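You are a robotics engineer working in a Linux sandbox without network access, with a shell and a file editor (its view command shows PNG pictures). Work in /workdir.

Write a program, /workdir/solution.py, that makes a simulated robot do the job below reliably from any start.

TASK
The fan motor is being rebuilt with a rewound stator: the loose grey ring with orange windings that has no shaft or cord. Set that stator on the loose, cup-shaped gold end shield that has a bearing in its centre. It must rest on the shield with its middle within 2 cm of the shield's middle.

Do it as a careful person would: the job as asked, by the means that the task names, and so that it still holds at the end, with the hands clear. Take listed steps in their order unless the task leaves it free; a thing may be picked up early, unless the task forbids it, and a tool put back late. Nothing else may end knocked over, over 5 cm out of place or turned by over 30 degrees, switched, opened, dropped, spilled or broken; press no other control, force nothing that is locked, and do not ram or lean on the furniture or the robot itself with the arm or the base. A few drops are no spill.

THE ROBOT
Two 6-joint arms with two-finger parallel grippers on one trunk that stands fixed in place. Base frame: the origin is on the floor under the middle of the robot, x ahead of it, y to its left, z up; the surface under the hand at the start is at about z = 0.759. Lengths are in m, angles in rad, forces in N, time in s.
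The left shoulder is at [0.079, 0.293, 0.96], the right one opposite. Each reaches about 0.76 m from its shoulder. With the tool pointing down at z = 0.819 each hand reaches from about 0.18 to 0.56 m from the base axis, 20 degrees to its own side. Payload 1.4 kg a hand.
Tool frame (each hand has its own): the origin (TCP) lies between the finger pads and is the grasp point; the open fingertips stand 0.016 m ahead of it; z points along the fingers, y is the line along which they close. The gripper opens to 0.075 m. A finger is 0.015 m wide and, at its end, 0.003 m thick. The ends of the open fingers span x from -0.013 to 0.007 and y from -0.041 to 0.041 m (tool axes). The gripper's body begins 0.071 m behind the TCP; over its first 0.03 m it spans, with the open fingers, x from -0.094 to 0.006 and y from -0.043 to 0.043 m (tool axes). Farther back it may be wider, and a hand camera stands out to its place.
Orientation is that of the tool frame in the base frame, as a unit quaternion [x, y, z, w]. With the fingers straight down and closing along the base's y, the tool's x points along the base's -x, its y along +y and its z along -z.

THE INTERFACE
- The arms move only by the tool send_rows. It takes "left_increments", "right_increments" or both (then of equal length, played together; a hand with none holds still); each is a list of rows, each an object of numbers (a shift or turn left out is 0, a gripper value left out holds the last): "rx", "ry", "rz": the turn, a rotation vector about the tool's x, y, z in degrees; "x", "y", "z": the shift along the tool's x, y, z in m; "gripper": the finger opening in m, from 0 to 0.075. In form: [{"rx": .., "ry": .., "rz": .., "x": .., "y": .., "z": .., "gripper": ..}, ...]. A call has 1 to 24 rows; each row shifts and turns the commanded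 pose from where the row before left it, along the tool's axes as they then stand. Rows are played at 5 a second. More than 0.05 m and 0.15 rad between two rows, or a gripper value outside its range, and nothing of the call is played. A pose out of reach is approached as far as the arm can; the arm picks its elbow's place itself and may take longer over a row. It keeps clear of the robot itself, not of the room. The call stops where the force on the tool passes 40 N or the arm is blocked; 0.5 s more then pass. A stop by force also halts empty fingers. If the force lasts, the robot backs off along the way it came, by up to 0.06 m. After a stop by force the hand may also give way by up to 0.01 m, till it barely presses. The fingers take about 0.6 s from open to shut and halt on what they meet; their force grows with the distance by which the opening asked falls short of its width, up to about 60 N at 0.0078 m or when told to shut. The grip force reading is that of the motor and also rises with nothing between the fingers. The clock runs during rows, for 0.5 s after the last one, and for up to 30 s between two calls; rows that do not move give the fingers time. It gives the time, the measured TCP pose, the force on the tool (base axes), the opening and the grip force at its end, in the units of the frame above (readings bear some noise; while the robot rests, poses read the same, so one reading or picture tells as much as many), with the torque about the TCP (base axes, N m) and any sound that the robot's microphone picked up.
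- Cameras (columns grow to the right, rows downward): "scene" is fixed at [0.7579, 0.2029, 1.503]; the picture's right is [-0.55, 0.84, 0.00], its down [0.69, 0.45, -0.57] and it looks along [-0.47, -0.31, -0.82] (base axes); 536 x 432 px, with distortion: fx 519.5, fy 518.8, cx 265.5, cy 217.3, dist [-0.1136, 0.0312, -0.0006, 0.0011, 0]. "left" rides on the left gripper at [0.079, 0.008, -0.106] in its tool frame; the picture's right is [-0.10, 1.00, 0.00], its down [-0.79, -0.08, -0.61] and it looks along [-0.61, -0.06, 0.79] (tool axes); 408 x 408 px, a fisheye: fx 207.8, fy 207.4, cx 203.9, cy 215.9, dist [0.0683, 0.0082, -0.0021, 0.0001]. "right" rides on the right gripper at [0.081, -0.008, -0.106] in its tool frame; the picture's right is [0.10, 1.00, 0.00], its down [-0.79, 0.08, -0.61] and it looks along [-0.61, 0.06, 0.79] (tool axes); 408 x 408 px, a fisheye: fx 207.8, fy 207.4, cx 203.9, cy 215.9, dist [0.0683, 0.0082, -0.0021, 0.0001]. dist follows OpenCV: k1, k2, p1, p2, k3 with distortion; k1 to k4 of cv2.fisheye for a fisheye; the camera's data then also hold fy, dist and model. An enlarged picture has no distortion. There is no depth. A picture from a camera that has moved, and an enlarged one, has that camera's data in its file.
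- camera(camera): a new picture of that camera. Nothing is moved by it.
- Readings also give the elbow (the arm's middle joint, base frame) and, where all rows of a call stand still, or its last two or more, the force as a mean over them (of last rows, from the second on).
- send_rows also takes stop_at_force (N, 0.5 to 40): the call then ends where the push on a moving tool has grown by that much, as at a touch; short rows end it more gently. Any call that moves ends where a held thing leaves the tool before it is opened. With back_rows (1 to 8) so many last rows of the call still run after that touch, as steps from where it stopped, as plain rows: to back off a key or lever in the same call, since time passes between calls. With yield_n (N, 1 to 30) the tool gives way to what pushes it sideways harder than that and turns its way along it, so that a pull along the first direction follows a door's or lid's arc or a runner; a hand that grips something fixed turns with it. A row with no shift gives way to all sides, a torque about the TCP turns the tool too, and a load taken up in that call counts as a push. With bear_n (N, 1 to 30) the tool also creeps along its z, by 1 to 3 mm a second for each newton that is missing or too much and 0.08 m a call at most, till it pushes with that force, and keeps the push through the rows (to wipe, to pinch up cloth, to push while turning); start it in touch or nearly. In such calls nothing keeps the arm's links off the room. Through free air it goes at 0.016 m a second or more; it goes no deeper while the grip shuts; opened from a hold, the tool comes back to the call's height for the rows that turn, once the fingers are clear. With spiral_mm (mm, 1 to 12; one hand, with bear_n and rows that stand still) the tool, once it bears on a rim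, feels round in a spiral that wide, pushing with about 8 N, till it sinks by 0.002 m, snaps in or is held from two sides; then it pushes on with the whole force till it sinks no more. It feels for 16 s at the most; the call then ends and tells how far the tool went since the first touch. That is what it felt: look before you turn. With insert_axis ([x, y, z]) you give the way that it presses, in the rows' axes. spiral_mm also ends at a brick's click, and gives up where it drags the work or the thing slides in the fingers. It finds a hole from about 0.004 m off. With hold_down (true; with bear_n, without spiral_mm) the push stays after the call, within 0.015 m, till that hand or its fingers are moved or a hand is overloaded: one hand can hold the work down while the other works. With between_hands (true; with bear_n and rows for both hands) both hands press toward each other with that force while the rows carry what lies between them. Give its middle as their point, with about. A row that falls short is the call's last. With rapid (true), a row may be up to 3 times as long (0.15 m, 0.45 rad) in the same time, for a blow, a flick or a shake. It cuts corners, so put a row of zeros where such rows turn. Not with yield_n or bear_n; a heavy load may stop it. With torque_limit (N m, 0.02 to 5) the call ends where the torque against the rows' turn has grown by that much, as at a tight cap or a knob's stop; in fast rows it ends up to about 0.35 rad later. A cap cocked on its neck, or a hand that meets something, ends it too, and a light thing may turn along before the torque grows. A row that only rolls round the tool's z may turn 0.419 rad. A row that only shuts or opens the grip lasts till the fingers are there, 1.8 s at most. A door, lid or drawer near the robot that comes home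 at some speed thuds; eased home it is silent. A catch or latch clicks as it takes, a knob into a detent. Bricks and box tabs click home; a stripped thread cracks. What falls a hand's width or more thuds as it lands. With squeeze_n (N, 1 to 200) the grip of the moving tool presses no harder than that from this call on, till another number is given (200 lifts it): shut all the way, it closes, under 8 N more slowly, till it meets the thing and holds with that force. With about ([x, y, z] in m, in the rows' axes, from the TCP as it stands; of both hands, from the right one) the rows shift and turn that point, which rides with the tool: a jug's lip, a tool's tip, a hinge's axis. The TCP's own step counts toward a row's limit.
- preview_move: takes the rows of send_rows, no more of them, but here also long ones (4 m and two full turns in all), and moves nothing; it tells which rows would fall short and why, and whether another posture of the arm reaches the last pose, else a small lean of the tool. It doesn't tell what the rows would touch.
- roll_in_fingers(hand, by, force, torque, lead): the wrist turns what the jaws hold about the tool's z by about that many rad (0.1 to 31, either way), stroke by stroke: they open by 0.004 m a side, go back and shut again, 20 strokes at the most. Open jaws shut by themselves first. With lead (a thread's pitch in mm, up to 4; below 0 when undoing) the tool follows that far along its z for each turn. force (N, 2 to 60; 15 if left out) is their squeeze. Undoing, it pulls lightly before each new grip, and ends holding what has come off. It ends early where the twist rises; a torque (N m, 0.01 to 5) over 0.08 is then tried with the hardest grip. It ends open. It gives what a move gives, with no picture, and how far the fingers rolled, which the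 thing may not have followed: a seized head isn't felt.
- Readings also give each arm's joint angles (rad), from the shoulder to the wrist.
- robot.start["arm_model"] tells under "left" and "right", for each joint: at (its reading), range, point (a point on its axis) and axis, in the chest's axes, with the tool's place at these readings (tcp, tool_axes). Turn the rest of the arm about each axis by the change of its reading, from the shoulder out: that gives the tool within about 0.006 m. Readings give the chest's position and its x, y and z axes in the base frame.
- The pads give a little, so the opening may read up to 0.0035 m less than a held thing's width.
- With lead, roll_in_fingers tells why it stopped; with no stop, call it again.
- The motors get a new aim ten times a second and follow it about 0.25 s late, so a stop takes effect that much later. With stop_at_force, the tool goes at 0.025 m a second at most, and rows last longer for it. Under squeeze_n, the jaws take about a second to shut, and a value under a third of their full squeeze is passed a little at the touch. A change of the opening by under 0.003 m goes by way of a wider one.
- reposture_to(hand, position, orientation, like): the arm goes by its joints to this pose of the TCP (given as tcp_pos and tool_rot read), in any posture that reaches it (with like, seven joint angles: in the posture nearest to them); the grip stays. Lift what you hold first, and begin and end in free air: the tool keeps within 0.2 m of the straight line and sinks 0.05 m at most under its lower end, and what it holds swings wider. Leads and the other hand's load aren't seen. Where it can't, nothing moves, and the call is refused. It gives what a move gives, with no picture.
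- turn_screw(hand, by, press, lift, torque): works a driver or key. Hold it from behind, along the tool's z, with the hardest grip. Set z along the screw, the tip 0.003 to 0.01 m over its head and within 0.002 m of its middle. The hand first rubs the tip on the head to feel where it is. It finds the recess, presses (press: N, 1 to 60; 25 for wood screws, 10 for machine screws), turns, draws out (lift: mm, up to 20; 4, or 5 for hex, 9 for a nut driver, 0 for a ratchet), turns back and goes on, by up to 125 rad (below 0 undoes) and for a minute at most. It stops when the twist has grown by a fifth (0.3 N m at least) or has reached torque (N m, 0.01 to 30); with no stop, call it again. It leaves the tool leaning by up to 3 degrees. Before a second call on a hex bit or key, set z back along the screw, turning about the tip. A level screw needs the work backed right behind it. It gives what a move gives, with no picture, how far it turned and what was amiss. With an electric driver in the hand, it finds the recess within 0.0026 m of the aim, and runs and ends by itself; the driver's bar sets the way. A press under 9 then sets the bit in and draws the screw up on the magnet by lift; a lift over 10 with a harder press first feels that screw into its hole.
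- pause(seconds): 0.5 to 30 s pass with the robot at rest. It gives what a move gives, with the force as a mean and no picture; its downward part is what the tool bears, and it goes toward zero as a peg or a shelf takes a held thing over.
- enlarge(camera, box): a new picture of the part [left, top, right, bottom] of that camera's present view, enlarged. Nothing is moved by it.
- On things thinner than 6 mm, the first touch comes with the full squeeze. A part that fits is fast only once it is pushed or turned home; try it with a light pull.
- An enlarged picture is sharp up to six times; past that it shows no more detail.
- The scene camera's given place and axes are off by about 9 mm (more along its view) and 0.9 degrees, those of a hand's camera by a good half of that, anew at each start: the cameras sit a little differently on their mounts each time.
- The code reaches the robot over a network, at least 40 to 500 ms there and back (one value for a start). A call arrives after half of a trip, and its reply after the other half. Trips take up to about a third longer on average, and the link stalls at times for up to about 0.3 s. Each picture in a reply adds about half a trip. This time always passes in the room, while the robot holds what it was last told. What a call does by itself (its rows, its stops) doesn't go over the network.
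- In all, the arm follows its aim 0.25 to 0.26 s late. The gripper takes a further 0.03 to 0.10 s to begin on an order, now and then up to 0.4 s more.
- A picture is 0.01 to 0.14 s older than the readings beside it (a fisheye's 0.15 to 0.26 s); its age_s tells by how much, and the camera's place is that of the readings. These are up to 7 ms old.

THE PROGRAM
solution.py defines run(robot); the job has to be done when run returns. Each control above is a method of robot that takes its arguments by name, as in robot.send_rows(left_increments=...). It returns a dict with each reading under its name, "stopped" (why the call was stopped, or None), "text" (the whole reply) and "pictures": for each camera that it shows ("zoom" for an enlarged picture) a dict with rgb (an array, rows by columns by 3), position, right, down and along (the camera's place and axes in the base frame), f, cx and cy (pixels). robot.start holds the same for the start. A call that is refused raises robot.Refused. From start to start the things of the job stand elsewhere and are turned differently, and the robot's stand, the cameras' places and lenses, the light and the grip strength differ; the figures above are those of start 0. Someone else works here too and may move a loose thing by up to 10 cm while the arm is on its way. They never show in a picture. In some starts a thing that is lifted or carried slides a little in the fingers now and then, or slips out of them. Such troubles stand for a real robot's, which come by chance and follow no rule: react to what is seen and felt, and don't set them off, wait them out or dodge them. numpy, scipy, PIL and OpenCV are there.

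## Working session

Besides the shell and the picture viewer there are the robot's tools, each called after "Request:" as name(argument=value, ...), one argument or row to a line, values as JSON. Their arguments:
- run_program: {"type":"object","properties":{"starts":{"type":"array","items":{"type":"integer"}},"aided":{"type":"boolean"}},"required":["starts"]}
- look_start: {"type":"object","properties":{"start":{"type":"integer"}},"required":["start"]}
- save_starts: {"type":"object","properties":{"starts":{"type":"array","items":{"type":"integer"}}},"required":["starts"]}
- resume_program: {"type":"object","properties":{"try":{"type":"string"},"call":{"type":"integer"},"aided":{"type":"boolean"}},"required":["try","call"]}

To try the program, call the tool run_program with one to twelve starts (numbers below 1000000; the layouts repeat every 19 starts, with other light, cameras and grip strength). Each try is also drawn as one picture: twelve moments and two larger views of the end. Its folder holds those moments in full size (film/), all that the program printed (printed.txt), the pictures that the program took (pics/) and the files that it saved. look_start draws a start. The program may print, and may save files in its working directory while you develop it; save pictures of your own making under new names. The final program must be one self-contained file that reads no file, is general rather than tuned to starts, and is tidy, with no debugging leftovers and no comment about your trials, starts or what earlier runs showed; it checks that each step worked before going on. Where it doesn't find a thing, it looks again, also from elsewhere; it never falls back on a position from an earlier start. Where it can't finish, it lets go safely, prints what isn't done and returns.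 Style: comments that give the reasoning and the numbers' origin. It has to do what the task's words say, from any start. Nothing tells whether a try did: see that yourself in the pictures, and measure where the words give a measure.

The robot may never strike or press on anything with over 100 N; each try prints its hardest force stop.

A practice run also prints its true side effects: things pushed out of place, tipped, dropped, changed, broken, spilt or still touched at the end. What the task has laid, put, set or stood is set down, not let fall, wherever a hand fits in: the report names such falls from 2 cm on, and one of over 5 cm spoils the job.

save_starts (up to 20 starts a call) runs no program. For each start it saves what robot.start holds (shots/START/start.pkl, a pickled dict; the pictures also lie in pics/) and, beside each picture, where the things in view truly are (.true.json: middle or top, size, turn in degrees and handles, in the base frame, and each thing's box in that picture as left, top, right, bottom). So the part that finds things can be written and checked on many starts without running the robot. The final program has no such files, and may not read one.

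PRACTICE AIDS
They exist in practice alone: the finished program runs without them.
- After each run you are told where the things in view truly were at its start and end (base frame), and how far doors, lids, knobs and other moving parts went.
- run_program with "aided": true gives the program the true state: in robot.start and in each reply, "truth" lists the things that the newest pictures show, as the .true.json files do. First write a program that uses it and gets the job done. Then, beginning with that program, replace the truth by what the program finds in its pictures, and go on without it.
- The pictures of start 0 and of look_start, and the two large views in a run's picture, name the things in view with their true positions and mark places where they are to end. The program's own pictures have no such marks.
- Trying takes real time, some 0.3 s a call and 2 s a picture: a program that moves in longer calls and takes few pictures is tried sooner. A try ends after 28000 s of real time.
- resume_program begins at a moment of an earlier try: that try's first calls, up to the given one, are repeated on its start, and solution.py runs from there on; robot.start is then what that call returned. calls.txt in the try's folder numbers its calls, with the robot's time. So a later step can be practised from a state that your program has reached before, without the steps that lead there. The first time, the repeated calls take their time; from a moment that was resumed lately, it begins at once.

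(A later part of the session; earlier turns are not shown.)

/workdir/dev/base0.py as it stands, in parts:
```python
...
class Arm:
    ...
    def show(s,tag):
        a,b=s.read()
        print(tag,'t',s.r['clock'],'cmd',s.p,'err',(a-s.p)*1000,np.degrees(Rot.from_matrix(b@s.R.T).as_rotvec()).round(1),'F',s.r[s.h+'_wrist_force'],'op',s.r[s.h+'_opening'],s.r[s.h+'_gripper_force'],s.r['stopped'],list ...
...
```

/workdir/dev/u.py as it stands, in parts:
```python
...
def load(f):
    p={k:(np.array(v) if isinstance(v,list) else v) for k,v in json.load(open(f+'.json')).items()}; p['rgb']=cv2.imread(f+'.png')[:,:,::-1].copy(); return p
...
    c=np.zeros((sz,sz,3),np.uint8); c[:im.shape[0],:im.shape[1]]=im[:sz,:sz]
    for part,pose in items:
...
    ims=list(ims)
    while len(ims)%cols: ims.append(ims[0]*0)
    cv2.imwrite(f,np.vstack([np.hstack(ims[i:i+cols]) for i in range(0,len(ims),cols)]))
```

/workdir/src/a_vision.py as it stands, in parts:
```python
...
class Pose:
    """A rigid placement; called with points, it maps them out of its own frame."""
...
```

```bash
                self.carry_to(self.source, CARRY)
        self.bring(self.foot, 0.03)
        goal = arm.tool
        for _ in range(16):  # Down by steps, until the tool stays well behind: something bears the load.
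            goal = goal.raised(-6 * MM)
            arm.move(goal, 0.03, touching=True)
            if arm.tool.pos[2] - goal.pos[2] > 12 * MM or arm.opening < HELD[0] / 2:
                return

    def release(self):
        """Open the hand without a jerk and lift it straight off the winding."""
        arm = self.arm
        if self.grasp:
            self.stator, self.grasp = arm.tool * self.grasp, None
        arm.relax()
        arm.grip(Arm.OPEN)
        if arm.tool.pos[2] < self.stator.pos[2] + 0.1:
            arm.move(arm.tool.raised(30 * MM), 0.03)
            arm.move(arm.tool.raised(60 * MM), 0.08)

    # ------------------------------------------------------------ The whole

    def check(self):
        """With the hand clear, measure that the stator lies in the shield; gives how far off centre."""
        view = self.arm.camera.zoom(self.stator.pos, 75 * MM)
        score, stator = track(view, STATOR, self.stator) if view else (0.0, None)
        if score < TRUSTED:
            raise Setback("the stator is not where it was let go")
        view.screens.append((STATOR, stator))
        score, shield = track(view, SHIELD, self.shield)
        # From above the stator may cover the shield; that was last seen just before letting go.
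        shield = shield if score > TRUSTED else self.shield
        x, y, z = shield.local(stator.pos)
        if np.hypot(x, y) > 12 * MM or z > 16 * MM or angle_between(stator.axis, shield.axis) > ASKEW:
            raise Setback("the stator does not lie flat in the end shield")
        return np.hypot(x, y)

    def attempt(self):
        self.stator = self.find(STATOR)
        # A shield that the stator lies on is hidden; it is measured again once that is lifted.
        if not self.shield or level_distance(self.stator.pos, self.shield.pos) > 70 * MM:
            self.shield = self.find(SHIELD)
        self.pick_up()
        self.set_on_shield()
        return self.check()

    def recover(self):
        """Leave the hand empty, open and clear, letting nothing fall."""
        if self.arm and not self.arm.folded:
            if self.grasp and self.arm.opening > HELD[0] / 2:
                self.set_aside()
            self.release()


def run(robot):
    job, trouble = Job(robot), None
    for round_ in range(ROUNDS + 1):
        try:
            if trouble:
                job.recover()
            if round_ < ROUNDS:
                print(f"Done: the stator rests in the end shield, {job.attempt() / MM:.0f} mm off its middle.")
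                return
        except (Setback, robot.Refused) as setback:
            trouble = setback
            print(f"Setback: {trouble}.")
    print(f"Not done: the stator is not seated on the end shield, as {trouble}.")
E
cat > src/z_dev.py <<'E'


# ---- development logging (not part of the final program)
import pickle, time
np.set_printoptions(precision=1, suppress=True, linewidth=200)
_T, _FITS, _R = {}, [], []
def _note(r):
    for t in (r.get('truth') or []): _T[t['name']] = t
    if 'clock' in r: _T['clock'] = r['clock']
    return r
class _Robot:
    def __init__(s, robot): s._r = robot; s.start = _note(robot.start); s.Refused = robot.Refused
    def __getattr__(s, k): return lambda **kw: _note(getattr(s._r, k)(**kw))
def _tr():
    if 'rewound stator' not in _T or 'front end shield' not in _T: return ''
    a, b = _T['rewound stator'], _T['front end shield']
    return 'T %s %s %s' % (np.array(a['centre']) * 1e3, a['tilt'], np.array(b['centre'][:2]) * 1e3)
_depth = [0]
def _wrapfit(f, tag):
    def g(view, part, guess, *a, **k):
        t = time.process_time(); _depth[0] += 1; s, p = f(view, part, guess, *a, **k); _depth[0] -= 1
        if not _depth[0]:
            _FITS.append(dict(tag=tag, part=part.name, pic=view.picture, cam=(view.camera.rot, view.camera.pos), screens=[(getattr(s_, 'tip', None), q.rot, q.pos) for s_, q in view.screens],
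                              guess=(guess.rot, guess.pos), score=s, pose=(p.rot, p.pos), truth={k: _T.get(k) for k in ('rewound stator', 'front end shield')}))
            print('   #%d %s %s %.2f at %s moved %s tilt %.0f cpu %.1f t %.0f %s' % (len(_FITS) - 1, tag, part.name[-6:], s, p.pos * 1e3, (p.pos - guess.pos) * 1e3, angle_between(p.axis, UP) / DEG, time.process_time() - t, _T['clock'], _tr()))
        return s, p
    return g
locate, track = _wrapfit(locate, 'locate'), _wrapfit(track, 'track')
Job.see_stator.__defaults__ = (track,)
def _wrap(cls, name, after):
    f = getattr(cls, name)
    def g(self, *a, **k):
        r = f(self, *a, **k); print(name, after(self, r, *a)); return r
    setattr(cls, name, g)
_wrap(Job, 'choose_posture', lambda j, r: '%s lean %.0f yaw %.0f' % (j.arm.hand, j.lean / DEG, j.yaw / DEG))
_wrap(Job, 'step_to', lambda j, r, o, *a: '%s -> %s F %s' % (np.array(o, float), r, j.arm.reading[j.arm.hand + '_wrist_force']))
_wrap(Job, 'see_held', lambda j, r, *a: 'off %s turned %.1f opening %.1f' % ((j.grasp(STATOR.COIL_Z * UP) - PINCH) * 1e3, angle_between(j.grasp.axis, tool_axes(0, j.lean)[2]) / DEG, j.arm.opening * 1e3))
_wrap(Job, 'set_aside', lambda j, r: j.foot * 1e3)
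_wrap(Arm, 'calibrate', lambda a, r: a.camera.mount.pos * 1e3)
_run = run
def run(robot):
    import io, contextlib
    out = io.StringIO()
    try:
        with contextlib.redirect_stdout(out): _run(_Robot(robot))
    finally:
        open('log.txt', 'w').write(out.getvalue()); pickle.dump(_FITS, open('fits.pkl', 'wb'))
        print('\n'.join(l for l in out.getvalue().splitlines() if l.startswith(('Done', 'Not', 'Setback'))))
E
cat > mk.sh <<'E'
#!/bin/sh
# mk.sh dev : with logging;  mk.sh : the final program
cd /workdir
if [ "$1" = dev ]; then cat src/a_vision.py src/b_robot.py src/c_job.py src/z_dev.py $2 > solution.py; else cat src/a_vision.py src/b_robot.py src/c_job.py > solution.py; fi
python3 -c "import ast;ast.parse(open('solution.py').read())"
E
chmod +x mk.sh; ./mk.sh dev
cat > dev/u.py <<'E'
import sys,pickle,json,glob,time; import numpy as np,cv2
np.set_printoptions(precision=1,suppress=True,linewidth=200)
exec(''.join(open('/workdir/src/'+f).read() for f in ('a_vision.py','b_robot.py','c_job.py')))
def load(f):
    p={k:(np.array(v) if isinstance(v,list) else v) for k,v in json.load(open(f+'.json')).items()}; p['rgb']=cv2.imread(f+'.png')[:,:,::-1].copy(); return p
def plain(p): return View(p,Pose(Rotation.from_matrix(np.array([p[k] for k in('right','down','along')]).T).as_matrix(),p['position']))
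def view_of(F):
    return View(F['pic'],Pose(*F['cam']),[(STATOR if t is None else Fingers(2*t[1]),Pose(r,p)) for t,r,p in F['screens']])
def part_of(F): return STATOR if F['part']=='stator' else SHIELD
def draw(view,items,txt='',sz=400):
    k=sz/max(view.size); im=cv2.resize(view.picture['rgb'][:,:,::-1],None,fx=k,fy=k,interpolation=cv2.INTER_CUBIC)
    c=np.zeros((sz,sz,3),np.uint8); c[:im.shape[0],:im.shape[1]]=im[:sz,:sz]
    for part,pose in items:
        e=view.edges(part,pose)
        for (u,v),kk in zip(e[1],e[4]): cv2.circle(c,(int(((u+.5)*k-.5)*16),int(((v+.5)*k-.5)*16)),int(16*sz/500),[(0,255,0),(255,0,255),(0,0,255),(255,255,0)][kk],-1,cv2.LINE_AA,4)
    cv2.putText(c,txt,(3,14),0,.45,(0,0,0),3);cv2.putText(c,txt,(3,14),0,.45,(0,255,255),1); return c
def sheet(ims,cols,f='/workdir/dev/a.png'):
    ims=list(ims)
    while len(ims)%cols: ims.append(ims[0]*0)
    cv2.imwrite(f,np.vstack([np.hstack(ims[i:i+cols]) for i in range(0,len(ims),cols)]))
E
cat > dev/t11.py <<'E'
from u import *
ims=[]
import os
cases=[('009_start1/pics/053_zoom',STATOR,[0.309,-0.178,0.803]),('009_start1/pics/056_zoom',STATOR,[0.309,-0.178,0.803]),('009_start1/pics/024_zoom',STATOR,[0.29,-0.254,0.818]),('010_start12/pics/086_zoom',SHIELD,[0.39,0.035,0.783]),('010_start12/pics/016_zoom',STATOR,[0.62,-0.037,0.782])]
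z=sorted(glob.glob('runs/011_start16/pics/*zoom.png')); cases+=[(z[6][5:-4],SHIELD,[0.38,0.218,0.783])]
for f,part,c in cases:
    v=plain(load('runs/'+f)); t=time.time(); s,p=locate(v,part,Pose(np.eye(3),c),0.04); print(f,s,(p.pos-c)*1e3,angle_between(p.axis,UP)/DEG,time.time()-t)
    ims.append(draw(v,[(part,p)],'%.2f'%s,500))
sheet(ims,3)
E
python3 dev/t11.py
```

```text
009_start1/pics/053_zoom 0.3479505216967709 [ 15.6  20.1 -10.9] 20.887015616422445 3.022242307662964
009_start1/pics/056_zoom 0.5696183240906987 [7.3 8.5 0.4] 15.901949010136946 3.1782379150390625
009_start1/pics/024_zoom 0.5361689174836825 [5.9 4.8 0.3] 4.5531067198366415 1.1081929206848145
010_start12/pics/086_zoom 0.6355613137329972 [-3.2 -4.5 10.4] 3.1173840400699375 0.2543656826019287
010_start12/pics/016_zoom 0.599459438186248 [-11.5   2.7  14.2] 3.0129605977742258 0.9534492492675781
011_start16/pics/027_zoom 0.3985544034263912 [ -2.  -14.8  18.5] 1.0367644292262077 1.1962251663208008
```

View /workdir/dev/a.png

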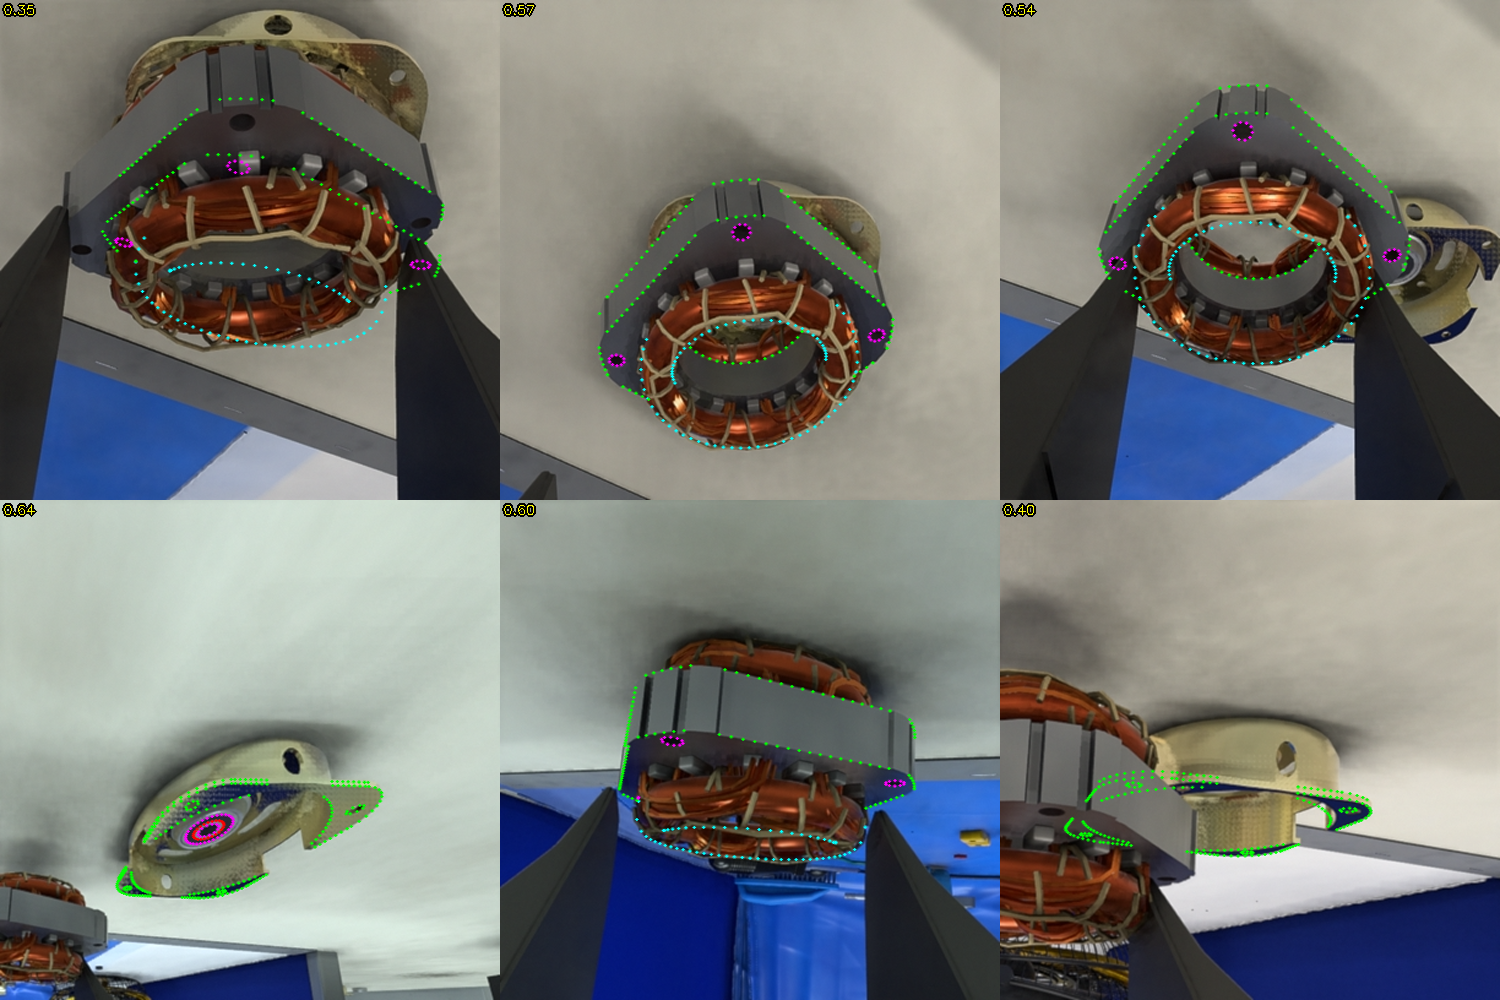

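Request:
run_program(
  starts=[19,20,26,35],
  aided=true,
)

```text
start 19: the program ran to its end; ended at 65 s after 62 calls; force stops 0; side effects: spare stator is still touched; picture: runs/012_start19/film.png
truly, at the start (base frame, m): rewound stator middle [0.558, -0.098, 0.782], turned 14.0 degrees; front end shield middle [0.45, 0.059, 0.771], turned 144.0 degrees; long self-tapping screw middle [0.579, 0.169, 0.763], turned -109.0 degrees; motor screw middle [0.616, 0.189, 0.763], turned 138.0 degrees; left front guard clip middle [0.464, 0.453, 0.838], turned to 90.0 degrees (shut 0.0, open 90.0); plain yoke clamp middle [0.629, 0.175, 0.763], turned 67.0 degrees; worn bearing middle [0.519, 0.367, 0.763], turned -45.0 degrees
truly, at the end (base frame, m): rewound stator middle [0.451, 0.06, 0.807], turned 35.0 degrees; front end shield middle [0.45, 0.059, 0.771], turned 144.0 degrees; long self-tapping screw middle [0.579, 0.169, 0.763], turned -109.0 degrees; motor screw middle [0.616, 0.189, 0.763], turned 138.0 degrees; plain yoke clamp middle [0.629, 0.175, 0.763], turned 67.0 degrees; worn bearing middle [0.519, 0.367, 0.763], turned -45.0 degrees; cross-head screwdriver middle [0.832, 0.165, 0.771], turned 88.0 degrees; left front guard clip middle [0.464, 0.453, 0.838], turned to 90.0 degrees (shut 0.0, open 90.0); steel-bushed yoke clamp middle [0.838, 0.056, 0.763], turned 5.0 degrees; motor cover middle [0.55, 0.46, 0.865], turned 42.0 degrees; motor cowl middle [0.597, 0.464, 0.815], turned -50.0 degrees
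truly, parts that move: left front guard clip turns from 0 (shut) to 90 (open) degrees: 90 at the start, 90 to 90 on the way, 90 at the end
Setback: the right arm does not reach where it should go.
Setback: the right arm does not reach where it should go.
Setback: the right arm does not reach where it should go.
Setback: the right arm does not reach where it should go.
Setback: the right arm does not reach where it should go.
Setback: the right arm does not reach where it should go.
Setback: the right arm does not reach where it should go.
Setback: the right arm does not reach where it should go.
Setback: the right arm does not reach where it should go.
Not done: the stator is not seated on the end shield, as the right arm does not reach where it should go.

start 20: the program ran to its end; ended at 116 s after 95 calls; force stops 0; side effects: none; picture: runs/012_start20/film.png
truly, at the start (base frame, m): rewound stator middle [0.268, -0.387, 0.782], turned 124.0 degrees; front end shield middle [0.309, -0.171, 0.771], turned -149.0 degrees; plain yoke clamp middle [0.568, -0.271, 0.763], turned 22.0 degrees; left front guard clip middle [0.648, 0.042, 0.838], turned to 90.0 degrees (shut 0.0, open 90.0); cross-head screwdriver middle [0.705, -0.422, 0.771], turned 43.0 degrees
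truly, at the end (base frame, m): rewound stator middle [0.334, -0.157, 0.79], turned -169.0 degrees; front end shield middle [0.333, -0.158, 0.771], turned -155.0 degrees; plain yoke clamp middle [0.568, -0.271, 0.763], turned 22.0 degrees; motor cover middle [0.714, -0.014, 0.865], turned -3.0 degrees; motor cowl middle [0.75, -0.044, 0.815], turned -95.0 degrees
truly, parts that move: left front guard clip turns from 0 (shut) to 90 (open) degrees: 90 at the start, 90 to 90 on the way, 90 at the end
Done: the stator rests in the end shield, 2 mm off its middle.

start 26: the program ran to its end; ended at 287 s after 253 calls; force stops 0; side effects: none; picture: runs/012_start26/film.png
truly, at the start (base frame, m): rewound stator middle [0.215, -0.377, 0.782], turned 171.0 degrees; front end shield middle [0.259, -0.176, 0.771], turned -155.0 degrees; plain yoke clamp middle [0.568, -0.271, 0.763], turned 22.0 degrees
truly, at the end (base frame, m): rewound stator middle [0.215, -0.377, 0.782], turned 171.0 degrees; front end shield middle [0.259, -0.176, 0.771], turned -155.0 degrees; long self-tapping screw middle [0.529, -0.24, 0.763], turned -154.0 degrees; plain yoke clamp middle [0.568, -0.271, 0.763], turned 22.0 degrees; motor screw middle [0.569, -0.253, 0.763], turned 93.0 degrees
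truly, parts that move: meter switch turns from 0 (shut) to 90 (open) degrees: 0 at the start, 0 to 0 on the way, 0 at the end
Setback: the hand does not settle at the stator.
Setback: the right arm did not get through.
Setback: the right arm did not get through.
Setback: the right arm did not get through.
Setback: the right arm did not get through.
Setback: the stator is no longer under the hand.
Setback: the right camera does not make out the fingers.
Setback: the right camera does not make out the fingers.
Not done: the stator is not seated on the end shield, as the right camera does not make out the fingers.

start 35: the program ran to its end; ended at 71 s after 61 calls; force stops 0; side effects: none; picture: runs/012_start35/film.png
truly, at the start (base frame, m): rewound stator middle [0.483, -0.083, 0.782], turned 155.0 degrees; front end shield middle [0.38, 0.218, 0.771], turned -130.0 degrees; long self-tapping screw middle [0.615, 0.204, 0.763], turned -109.0 degrees; left front guard clip middle [0.499, 0.488, 0.838], turned to 90.0 degrees (shut 0.0, open 90.0); worn bearing middle [0.555, 0.402, 0.763], turned -45.0 degrees; motor screw middle [0.652, 0.224, 0.763], turned 138.0 degrees; plain yoke clamp middle [0.664, 0.211, 0.763], turned 67.0 degrees
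truly, at the end (base frame, m): rewound stator middle [0.383, 0.218, 0.79], turned -178.0 degrees; front end shield middle [0.382, 0.218, 0.771], turned -131.0 degrees; long self-tapping screw middle [0.615, 0.204, 0.763], turned -109.0 degrees; worn bearing middle [0.555, 0.402, 0.763], turned -45.0 degrees; left front guard clip middle [0.499, 0.488, 0.838], turned to 90.0 degrees (shut 0.0, open 90.0); motor screw middle [0.652, 0.224, 0.763], turned 138.0 degrees; plain yoke clamp middle [0.664, 0.211, 0.763], turned 67.0 degrees; motor cover middle [0.585, 0.495, 0.865], turned 42.0 degrees; motor cowl middle [0.633, 0.5, 0.815], turned -50.0 degrees; rear fan guard middle [0.621, 0.565, 0.835], turned -44.0 degrees; fan yoke middle [0.622, 0.562, 0.817], turned -6.0 degrees; fan propeller middle [0.699, 0.553, 0.841], turned 17.0 degrees; front fan guard middle [0.633, 0.568, 0.785], turned -48.0 degrees
truly, parts that move: left front guard clip turns from 0 (shut) to 90 (open) degrees: 90 at the start, 90 to 90 on the way, 90 at the end; right front guard clip turns from 0 (shut) to 90 (open) degrees: 90 at the start, 90 to 90 on the way, 90 at the end
Done: the stator rests in the end shield, 3 mm off its middle.
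```

```bash
cd /workdir; cut -c1-175 runs/012_start19/log.txt | head -45; echo; cut -c1-175 runs/012_start26/log.txt | head -24
```

```text
   #0 locate stator 0.62 at [566.2 -97.6 782.1] moved [-1.8  1.4  0.1] tilt 1 cpu 0.6 t 0 T [558. -98. 782.] 0 [450.  59.]
   #1 locate shield 0.67 at [444.8  40.7 787.4] moved [-9.2 -1.3  4.4] tilt 2 cpu 0.3 t 5 T [558. -98. 782.] 0 [450.  59.]
choose_posture right lean 24 yaw 22
calibrate [  80.6   -6.  -109.6]
   #2 locate stator 0.51 at [557.9 -99.6 781.2] moved [-8.4 -2.  -0.9] tilt 1 cpu 0.6 t 12 T [558. -98. 782.] 0 [450.  59.]
   #3 track stator 0.58 at [559.2 -97.7 781.3] moved [-0.8  1.5  0.2] tilt 0 cpu 0.1 t 17 T [558. -98. 782.] 0 [450.  59.]
   #4 track stator 0.60 at [559.2 -98.4 781.2] moved [ 0.1 -0.4 -0.1] tilt 0 cpu 0.1 t 20 T [558. -98. 782.] 0 [450.  59.]
   #5 track stator 0.59 at [559.2 -98.4 781.3] moved [-0.2 -0.2  0.4] tilt 0 cpu 0.1 t 22 T [558. -98. 782.] 0 [450.  59.]
see_held off [1.4 0.1 0.4] turned 0.3 opening 62.7
   #6 track stator 0.60 at [560.7 -98.5 822. ] moved [0.1 0.  0. ] tilt 0 cpu 0.1 t 28 T [559. -98. 821.] 0 [450.  59.]
see_held off [1.4 0.1 0.4] turned 0.4 opening 62.7
   #7 track stator 0.60 at [507.2 -35.3 815.4] moved [ 0.  0. -0.] tilt 0 cpu 0.1 t 31 T [506. -37. 814.] 1 [450.  59.]
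see_held off [1.4 0.1 0.5] turned 0.4 opening 62.7
   #8 locate shield 0.55 at [450.   58.7 785.3] moved [ 5.2 18.  -2.1] tilt 0 cpu 0.4 t 32 T [506. -37. 814.] 1 [450.  59.]
   #9 track stator 0.59 at [449.2  58.4 837.4] moved [-0.1 -0.1  0.1] tilt 8 cpu 0.1 t 39 T [450.  57. 836.] 8 [450.  59.]
see_held off [1.4 0.1 0.3] turned 0.4 opening 62.7
   #10 track shield 0.59 at [449.2  59.5 786.3] moved [-0.4  1.1  1.1] tilt 0 cpu 0.1 t 39 T [450.  57. 836.] 8 [450.  59.]
step_to [-5.  0. 18.] -> [-4.2 -0.8 28.4] F [-5.7, -6.1, -4.4]
   #11 track stator 0.61 at [449.6  58.4 818.6] moved [-0.   0.  -0.1] tilt 9 cpu 0.1 t 45 T [448.  59. 816.] 9 [450.  59.]
see_held off [1.4 0.1 0.4] turned 0.4 opening 62.7
   #12 track shield 0.53 at [451.9  58.  786.3] moved [ 2.1 -1.6  0. ] tilt 0 cpu 0.1 t 45 T [448.  59. 816.] 9 [450.  59.]
step_to [-5.  0. 10.] -> [-5.   1.9  9.6] F [2.3, 3.4, -3.6]
   #13 track stator 0.58 at [450.7  54.4 810.9] moved [-0.  -0.1 -0. ] tilt 10 cpu 0.1 t 49 T [449.  55. 809.] 10 [450.  59.]
see_held off [1.5 0.1 0.4] turned 0.4 opening 62.7
   #14 track shield 0.53 at [452.4  58.  785.2] moved [ 0.2 -0.  -1.1] tilt 0 cpu 0.1 t 49 T [449.  55. 809.] 10 [450.  59.]
step_to [-5.  0. 10.] -> [-7.7 -1.5  3. ] F [-3.1, -1.5, -4.4]
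   #15 track stator 0.57 at [449.9  53.1 809.9] moved [ 0.  0. -0.] tilt 10 cpu 0.1 t 52 T [448.  54. 807.] 10 [450.  59.]
see_held off [1.4 0.1 0.5] turned 0.4 opening 62.7
   #16 track shield 0.49 at [451.4  59.4 787.7] moved [-1.2  1.3  2.5] tilt 1 cpu 1.3 t 52 T [448.  54. 807.] 10 [450.  59.]
step_to [-7.7 -1.5 11. ] -> [-9.2 -3.6 -0.5] F [0.1, 0.2, -5.3]
   #17 track stator 0.61 at [451.4  53.2 821.3] moved [-0. -0.  0.] tilt 9 cpu 0.2 t 56 T [449.  54. 819.] 10 [450.  59.]
see_held off [1.5 0.1 0.4] turned 0.4 opening 62.7
   #18 track shield 0.54 at [452.6  58.3 785.4] moved [ 0.6 -1.1 -2.3] tilt 0 cpu 1.7 t 56 T [449.  54. 819.] 10 [450.  59.]
step_to [-9.2 -3.6 11. ] -> [-7.7 -3.  13.2] F [-4.4, -3.6, -4.2]
   #19 track stator 0.60 at [450.5  56.8 818.4] moved [ 0.  0. -0.] tilt 9 cpu 0.1 t 60 T [450.  55. 817.] 10 [450.  59.]
see_held off [1.4 0.1 0.4] turned 0.4 opening 62.7
   #20 track shield 0.53 at [450.6  60.  785.4] moved [-1.8  1.7  0. ] tilt 0 cpu 0.1 t 60 T [450.  55. 817.] 10 [450.  59.]
step_to [-5.  0. 10.] -> [-5.8 -2.3 10.2] F [-1.9, -2.9, -2.3]
   #21 track stator 0.60 at [449.2  59.  817.1] moved [ 0.  -0.1  0. ] tilt 9 cpu 0.1 t 62 T [449.  58. 815.] 10 [450.  59.]
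see_held off [1.5 0.1 0.4] turned 0.4 opening 62.7
   #22 track shield 0.52 at [450.6  59.8 785.8] moved [-0.1 -0.1  0.4] tilt 0 cpu 0.1 t 62 T [449.  58. 815.] 10 [450.  59.]
step_to [-5.  0. 10.] -> [-5.1  0.4  8.5] F [-1.7, -2.9, -3.5]
   #23 track stator 0.58 at [451.3  60.3 808.9] moved [-0.  0. -0.] tilt 9 cpu 0.1 t 65 T [451.  60. 807.] 10 [450.  59.]
see_held off [1.5 0.1 0.4] turned 0.4 opening 62.7
   #24 track shield 0.58 at [451.1  59.  785.6] moved [ 0.4 -0.7 -0.2] tilt 0 cpu 0.1 t 65 T [451.  60. 807.] 10 [450.  59.]

   #0 locate stator 0.61 at [ 217.6 -375.2  778.2] moved [-2.4 -0.2 -3.8] tilt 0 cpu 0.6 t 0 T [ 215. -377.  782.] 0 [ 259. -176.]
   #1 locate shield 0.68 at [ 264.1 -171.4  779. ] moved [ 5.1  5.6 -4. ] tilt 3 cpu 0.3 t 7 T [ 215. -377.  782.] 0 [ 259. -176.]
choose_posture right lean 20 yaw -85
calibrate [  82.5   -9.  -112.9]
   #2 locate stator 0.55 at [ 215.3 -372.5  777.9] moved [-2.3  2.7 -0.3] tilt 2 cpu 0.5 t 16 T [ 215. -377.  782.] 0 [ 259. -176.]
   #3 track stator 0.58 at [ 217.7 -375.3  778.7] moved [-1.2  0.5  0.8] tilt 0 cpu 0.1 t 22 T [ 215. -377.  782.] 0 [ 259. -176.]
   #4 track stator 0.58 at [ 217.8 -374.9  778.4] moved [-0.   0.3 -0.3] tilt 0 cpu 0.1 t 28 T [ 215. -377.  782.] 0 [ 259. -176.]
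   #5 track stator 0.57 at [ 217.9 -374.9  778.4] moved [ 0.1 -0.  -0. ] tilt 0 cpu 0.1 t 32 T [ 215. -377.  782.] 0 [ 259. -176.]
   #6 track stator 0.57 at [ 217.9 -375.   778.5] moved [ 0.  -0.   0.1] tilt 0 cpu 0.1 t 37 T [ 215. -377.  782.] 0 [ 259. -176.]
   #7 track stator 0.57 at [ 217.8 -374.9  778.5] moved [-0.   0.1 -0. ] tilt 0 cpu 0.1 t 42 T [ 215. -377.  782.] 0 [ 259. -176.]
   #8 track stator 0.57 at [ 217.9 -375.   778.4] moved [ 0.1 -0.1 -0. ] tilt 0 cpu 0.1 t 46 T [ 215. -377.  782.] 0 [ 259. -176.]
Setback: the hand does not settle at the stator.
   #9 locate stator 0.58 at [ 225.4 -360.4  777.1] moved [-3.6 -0.4 -4.9] tilt 1 cpu 0.7 t 59 T [ 215. -377.  782.] 0 [ 259. -176.]
   #10 locate shield 0.67 at [ 265.3 -176.4  782.9] moved [ 0.3 -2.4 -0.1] tilt 0 cpu 0.3 t 59 T [ 215. -377.  782.] 0 [ 259. -176.]
choose_posture right lean 20 yaw -80
calibrate [  82.5   -9.  -112.9]
   #11 locate stator 0.55 at [ 219.3 -373.2  778. ] moved [ -6.1 -12.8   0.9] tilt 0 cpu 0.6 t 68 T [ 215. -377.  782.] 0 [ 259. -176.]
   #12 track stator 0.61 at [ 218.4 -374.9  778.5] moved [-1.1 -1.1  0.6] tilt 0 cpu 0.2 t 74 T [ 215. -377.  782.] 0 [ 259. -176.]
   #13 track stator 0.61 at [ 218.1 -374.8  778.4] moved [-0.1 -0.1 -0. ] tilt 0 cpu 0.2 t 79 T [ 215. -377.  782.] 0 [ 259. -176.]
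   #14 track stator 0.61 at [ 218.2 -374.9  778.5] moved [-0. -0.  0.] tilt 0 cpu 0.2 t 84 T [ 215. -377.  782.] 0 [ 259. -176.]
Setback: the right arm did not get through.
   #15 locate stator 0.61 at [ 218.  -375.3  778.8] moved [-5.   2.7 -3.2] tilt 0 cpu 0.7 t 94 T [ 215. -377.  782.] 0 [ 259. -176.]
   #16 locate shield 0.66 at [ 265.4 -176.4  783. ] moved [ 0.4 -2.4 -0. ] tilt 0 cpu 0.3 t 94 T [ 215. -377.  782.] 0 [ 259. -176.]
choose_posture right lean 20 yaw -85
```

```bash
cd /workdir; grep -E "step_to|choose|calib|locate" runs/012_start20/log.txt | cut -c1-175; echo; grep -E "step_to|choose|calib|locate" runs/012_start35/log.txt | cut -c1-175; tail -4 runs/012_start35/log.txt
```

```text
   #0 locate stator 0.44 at [ 264.3 -382.5  752.2] moved [-21.7 -13.5 -29.8] tilt 15 cpu 4.0 t 0 T [ 268. -387.  782.] 0 [ 309. -171.]
   #1 locate stator 0.56 at [ 283.5 -376.1  768. ] moved [  6.5 -19.1 -14. ] tilt 3 cpu 0.5 t 7 T [ 268. -387.  782.] 0 [ 309. -171.]
   #2 locate shield 0.65 at [ 315.2 -158.2  772.9] moved [  5.2  -5.2 -10.1] tilt 3 cpu 0.4 t 11 T [ 268. -387.  782.] 0 [ 309. -171.]
choose_posture right lean 20 yaw -34
calibrate [  85.5   -3.6 -114. ]
   #3 locate stator 0.56 at [ 271.6 -393.1  783.6] moved [-11.9 -17.   15.6] tilt 2 cpu 0.6 t 18 T [ 268. -387.  782.] 0 [ 309. -171.]
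   #9 locate shield 0.74 at [ 308.2 -168.2  786.8] moved [ -7.  -10.   13.9] tilt 0 cpu 0.3 t 41 T [ 293. -259.  819.] 1 [ 309. -171.]
step_to [-5.  0. 18.] -> [-6.7 -5.6 18.7] F [-2.6, -1.3, -3.1]
step_to [-5.  0. 10.] -> [-5.6  0.4 10.3] F [-2.4, -2.5, -3.5]
step_to [-5.  0. -2.] -> [-4.7  1.3 -1.8] F [-2.1, 0.5, -1.4]
step_to [ 4.  -0.7 -8. ] -> [ 0.5  0.5 -4.3] F [-0.9, 1.6, -2.2]
step_to [  0.   0. -19.] -> [-3.1 -2.4 -9.8] F [2.1, 1.0, -0.7]
step_to [  0.   0. -24.] -> [ -3.   -2.5 -10.4] F [-7.4, -4.2, 12.1]
step_to [-3.  -2.5 11. ] -> [-0.6  1.   7.3] F [-2.4, 0.2, -2.7]
step_to [-5.  0. 10.] -> [-5.2 -0.8  8.6] F [1.6, 2.7, -3.5]
step_to [-5.  0. -2.] -> [-2.9 -0.9 -0.4] F [-0.7, -0.4, -1.2]
step_to [ 4.   0.4 -8. ] -> [ 0.1 -0.4 -8. ] F [-3.5, -2.6, -3.0]
step_to [  0.   0. -19.] -> [ -1.1  -2.2 -10.9] F [0.7, 3.3, 1.6]
step_to [  0.   0. -24.] -> [ -1.3  -2.2 -11.9] F [-6.3, -1.7, 9.7]
step_to [-1.3 -2.2 11. ] -> [ 2.6 -0.3  7.8] F [-3.6, -0.8, -3.2]
step_to [-5.  0. 10.] -> [-6.5 -1.1  9.3] F [3.1, 1.3, -4.7]
step_to [-5.  0. -2.] -> [-2.7 -0.2  1. ] F [-0.2, -1.1, -2.1]
step_to [ 4.   0.1 -8. ] -> [ 0.4  0.4 -6.8] F [-2.7, -2.8, -2.5]
step_to [  0.   0. -19.] -> [  2.4   0.1 -15.6] F [2.7, 1.3, -2.4]

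   #0 locate stator 0.57 at [479.3 -78.2 800.2] moved [10.3 -9.2 18.2] tilt 1 cpu 0.6 t 0 T [483. -83. 782.] 0 [380. 218.]
   #1 locate shield 0.63 at [397.9 198.4 790.3] moved [-5.1  0.4  7.3] tilt 3 cpu 0.4 t 6 T [483. -83. 782.] 0 [380. 218.]
choose_posture left lean 28 yaw -42
calibrate [  88.    12.9 -105.1]
   #2 locate stator 0.55 at [489.2 -95.8 790.7] moved [ 10.  -17.6  -9.5] tilt 3 cpu 0.5 t 14 T [483. -83. 782.] 0 [380. 218.]
   #9 locate shield 0.65 at [389.  213.7 790.1] moved [-8.9 15.4 -0.2] tilt 0 cpu 0.4 t 42 T [424. 109. 823.] 0 [380. 218.]
step_to [-5.  0. 18.] -> [ 4.2 -0.7 23.3] F [3.5, -2.4, -4.2]
step_to [-5.  0. 10.] -> [-4.3  1.  12.6] F [-0.2, -0.7, -1.5]
step_to [-5.  0. -2.] -> [-3.7  0.8 -1.2] F [0.4, 0.0, -0.5]
step_to [ 4.  -0.4 -8. ] -> [-0.1 -0.9 -9.6] F [-3.9, 1.6, -3.7]
step_to [  0.   0. -19.] -> [  2.8  -0.3 -16.6] F [1.9, -0.2, 0.0]
step_to [  0.   0. -19.] -> [  2.8  -0.3 -16.6] F [1.9, -0.2, 0.0]
   #20 track stator 0.50 at [386.1 214.8 793.9] moved [-0.4  1.5 -0.2] tilt 0 cpu 0.2 t 71 T [383. 218. 790.] 0 [382. 218.]
   #21 track shield 0.54 at [383.3 215.9 789.6] moved [-0.8  1.5  1.9] tilt 0 cpu 0.1 t 71 T [383. 218. 790.] 0 [382. 218.]
Done: the stator rests in the end shield, 3 mm off its middle.
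```

View /workdir/runs/012_start26/film.png

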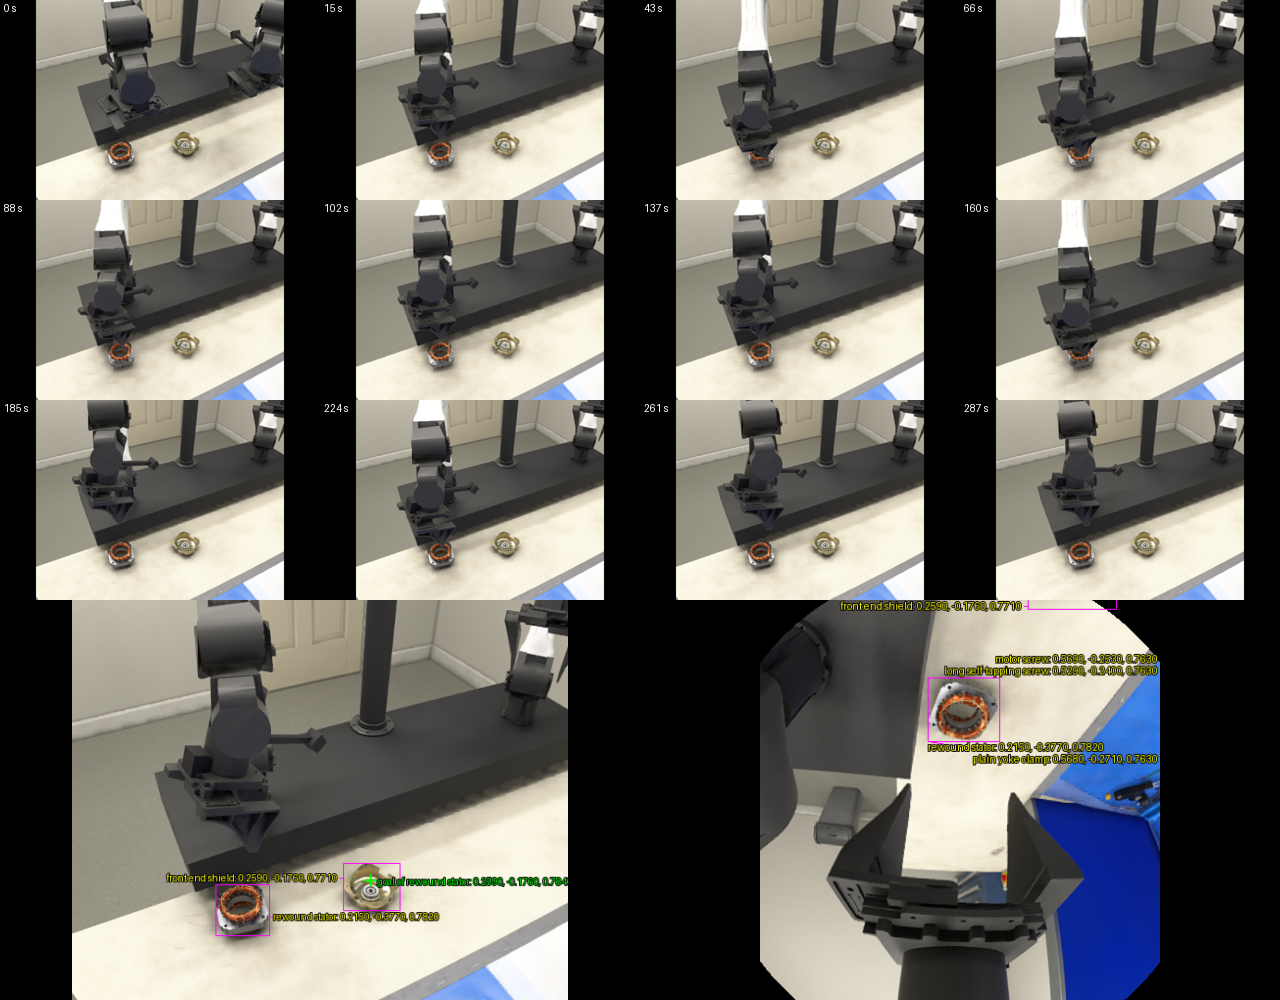

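```bash
cd /workdir; sed -n 46,52p runs/012_start19/log.txt | cut -c1-175; echo; grep -A200 "#9 " runs/012_start20/log.txt | grep -v see_held | grep -v "track stator" | cut -c1-175 | head -36; cat > dev/show.py <<'E'
from u import *
# show.py run size cols idx...
F=pickle.load(open('/workdir/runs/%s/fits.pkl'%sys.argv[1],'rb')); sz=int(sys.argv[2])
sheet([draw(view_of(F[int(i)]),[(part_of(F[int(i)]),Pose(*F[int(i)]['pose']))],'#%s %.2f'%(i,F[int(i)]['score']),sz) for i in sys.argv[4:]],int(sys.argv[3]))
E
python3 dev/show.py 012_start20 500 3 0 17 19 21 29 33
```

```text
step_to [-5.  0. -2.] -> [-2.5  0.7  0.5] F [-1.1, -1.6, -2.2]
Setback: the right arm does not reach where it should go.
Setback: the right arm does not reach where it should go.
Setback: the right arm does not reach where it should go.
Setback: the right arm does not reach where it should go.
Setback: the right arm does not reach where it should go.
Setback: the right arm does not reach where it should go.

   #9 locate shield 0.74 at [ 308.2 -168.2  786.8] moved [ -7.  -10.   13.9] tilt 0 cpu 0.3 t 41 T [ 293. -259.  819.] 1 [ 309. -171.]
   #11 track shield 0.62 at [ 308.9 -163.   786.2] moved [ 0.9  5.2 -0.5] tilt 1 cpu 0.1 t 47 T [ 308. -177.  825.] 9 [ 309. -171.]
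step_to [-5.  0. 18.] -> [-6.7 -5.6 18.7] F [-2.6, -1.3, -3.1]
   #13 track shield 0.62 at [ 309.3 -162.9  785.7] moved [-0.   0.6 -0.5] tilt 0 cpu 0.1 t 50 T [ 306. -172.  817.] 10 [ 309. -171.]
step_to [-5.  0. 10.] -> [-5.6  0.4 10.3] F [-2.4, -2.5, -3.5]
   #15 track shield 0.63 at [ 309.8 -164.4  785.6] moved [ 0.4 -1.5 -0.1] tilt 0 cpu 0.1 t 54 T [ 307. -171.  805.] 9 [ 309. -171.]
step_to [-5.  0. -2.] -> [-4.7  1.3 -1.8] F [-2.1, 0.5, -1.4]
   #17 track shield 0.64 at [ 311.1 -164.1  785. ] moved [ 1.   0.4 -0.6] tilt 0 cpu 0.1 t 58 T [ 313. -168.  802.] 10 [ 310. -170.]
step_to [ 4.  -0.7 -8. ] -> [ 0.5  0.5 -4.3] F [-0.9, 1.6, -2.2]
   #19 track shield 0.61 at [ 316.4 -157.3  780.3] moved [ 5.3  6.9 -4.6] tilt 0 cpu 0.1 t 61 T [ 313. -169.  790.] 1 [ 312. -169.]
step_to [  0.   0. -19.] -> [-3.1 -2.4 -9.8] F [2.1, 1.0, -0.7]
   #21 track shield 0.63 at [ 317.7 -156.8  779.9] moved [ 1.1  0.7 -0.5] tilt 0 cpu 0.1 t 65 T [ 314. -168.  790.] 1 [ 312. -168.]
step_to [  0.   0. -24.] -> [ -3.   -2.5 -10.4] F [-7.4, -4.2, 12.1]
   #23 track shield 0.66 at [ 316.3 -160.6  784.3] moved [-1.6 -3.5  4.5] tilt 1 cpu 0.1 t 70 T [ 316. -165.  813.] 10 [ 314. -166.]
step_to [-3.  -2.5 11. ] -> [-0.6  1.   7.3] F [-2.4, 0.2, -2.7]
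   #25 track shield 0.67 at [ 316.4 -161.3  785.1] moved [-0.2 -0.1  0.8] tilt 0 cpu 0.1 t 73 T [ 313. -168.  814.] 10 [ 314. -166.]
step_to [-5.  0. 10.] -> [-5.2 -0.8  8.6] F [1.6, 2.7, -3.5]
   #27 track shield 0.63 at [ 316.  -160.1  784.3] moved [-0.5  1.  -0.9] tilt 0 cpu 0.1 t 77 T [ 315. -167.  805.] 9 [ 314. -166.]
step_to [-5.  0. -2.] -> [-2.9 -0.9 -0.4] F [-0.7, -0.4, -1.2]
   #29 track shield 0.64 at [ 319.1 -158.6  784.3] moved [3.  1.3 0. ] tilt 0 cpu 0.1 t 81 T [ 320. -164.  798.] 10 [ 317. -165.]
step_to [ 4.   0.4 -8. ] -> [ 0.1 -0.4 -8. ] F [-3.5, -2.6, -3.0]
   #31 track shield 0.64 at [ 325.4 -154.7  781.7] moved [ 6.2  4.  -2.6] tilt 0 cpu 0.1 t 84 T [ 322. -164.  791.] 1 [ 320. -164.]
step_to [  0.   0. -19.] -> [ -1.1  -2.2 -10.9] F [0.7, 3.3, 1.6]
   #33 track shield 0.61 at [ 330.3 -153.5  781.5] moved [ 4.9  1.3 -0.2] tilt 0 cpu 0.1 t 88 T [ 327. -162.  791.] 1 [ 325. -162.]
step_to [  0.   0. -24.] -> [ -1.3  -2.2 -11.9] F [-6.3, -1.7, 9.7]
   #35 track shield 0.67 at [ 328.8 -156.8  784.5] moved [-1.6 -3.2  3. ] tilt 1 cpu 0.1 t 93 T [ 332. -160.  813.] 10 [ 326. -162.]
step_to [-1.3 -2.2 11. ] -> [ 2.6 -0.3  7.8] F [-3.6, -0.8, -3.2]
   #37 track shield 0.58 at [ 327.8 -155.   784.9] moved [-0.6  1.3  0.4] tilt 0 cpu 0.1 t 97 T [ 324. -165.  815.] 10 [ 326. -162.]
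step_to [-5.  0. 10.] -> [-6.5 -1.1  9.3] F [3.1, 1.3, -4.7]
   #39 track shield 0.64 at [ 327.7 -154.8  784.5] moved [-0.1  0.2 -0.4] tilt 0 cpu 0.1 t 100 T [ 326. -162.  807.] 10 [ 326. -162.]
step_to [-5.  0. -2.] -> [-2.7 -0.2  1. ] F [-0.2, -1.1, -2.1]
   #41 track shield 0.60 at [ 331.2 -152.5  784.7] moved [3.6 2.2 0.2] tilt 0 cpu 0.1 t 104 T [ 333. -158.  799.] 10 [ 329. -159.]
step_to [ 4.   0.1 -8. ] -> [ 0.4  0.4 -6.8] F [-2.7, -2.8, -2.5]
   #43 track shield 0.59 at [ 334.1 -150.5  786.6] moved [3.  1.9 1.8] tilt 0 cpu 0.1 t 108 T [ 334. -157.  791.] 1 [ 333. -158.]
step_to [  0.   0. -19.] -> [  2.4   0.1 -15.6] F [2.7, 1.3, -2.4]
   #45 track shield 0.68 at [ 336.3 -151.1  788. ] moved [ 2.3 -0.8  1.4] tilt 1 cpu 0.1 t 116 T [ 334. -157.  790.] 0 [ 333. -158.]
```

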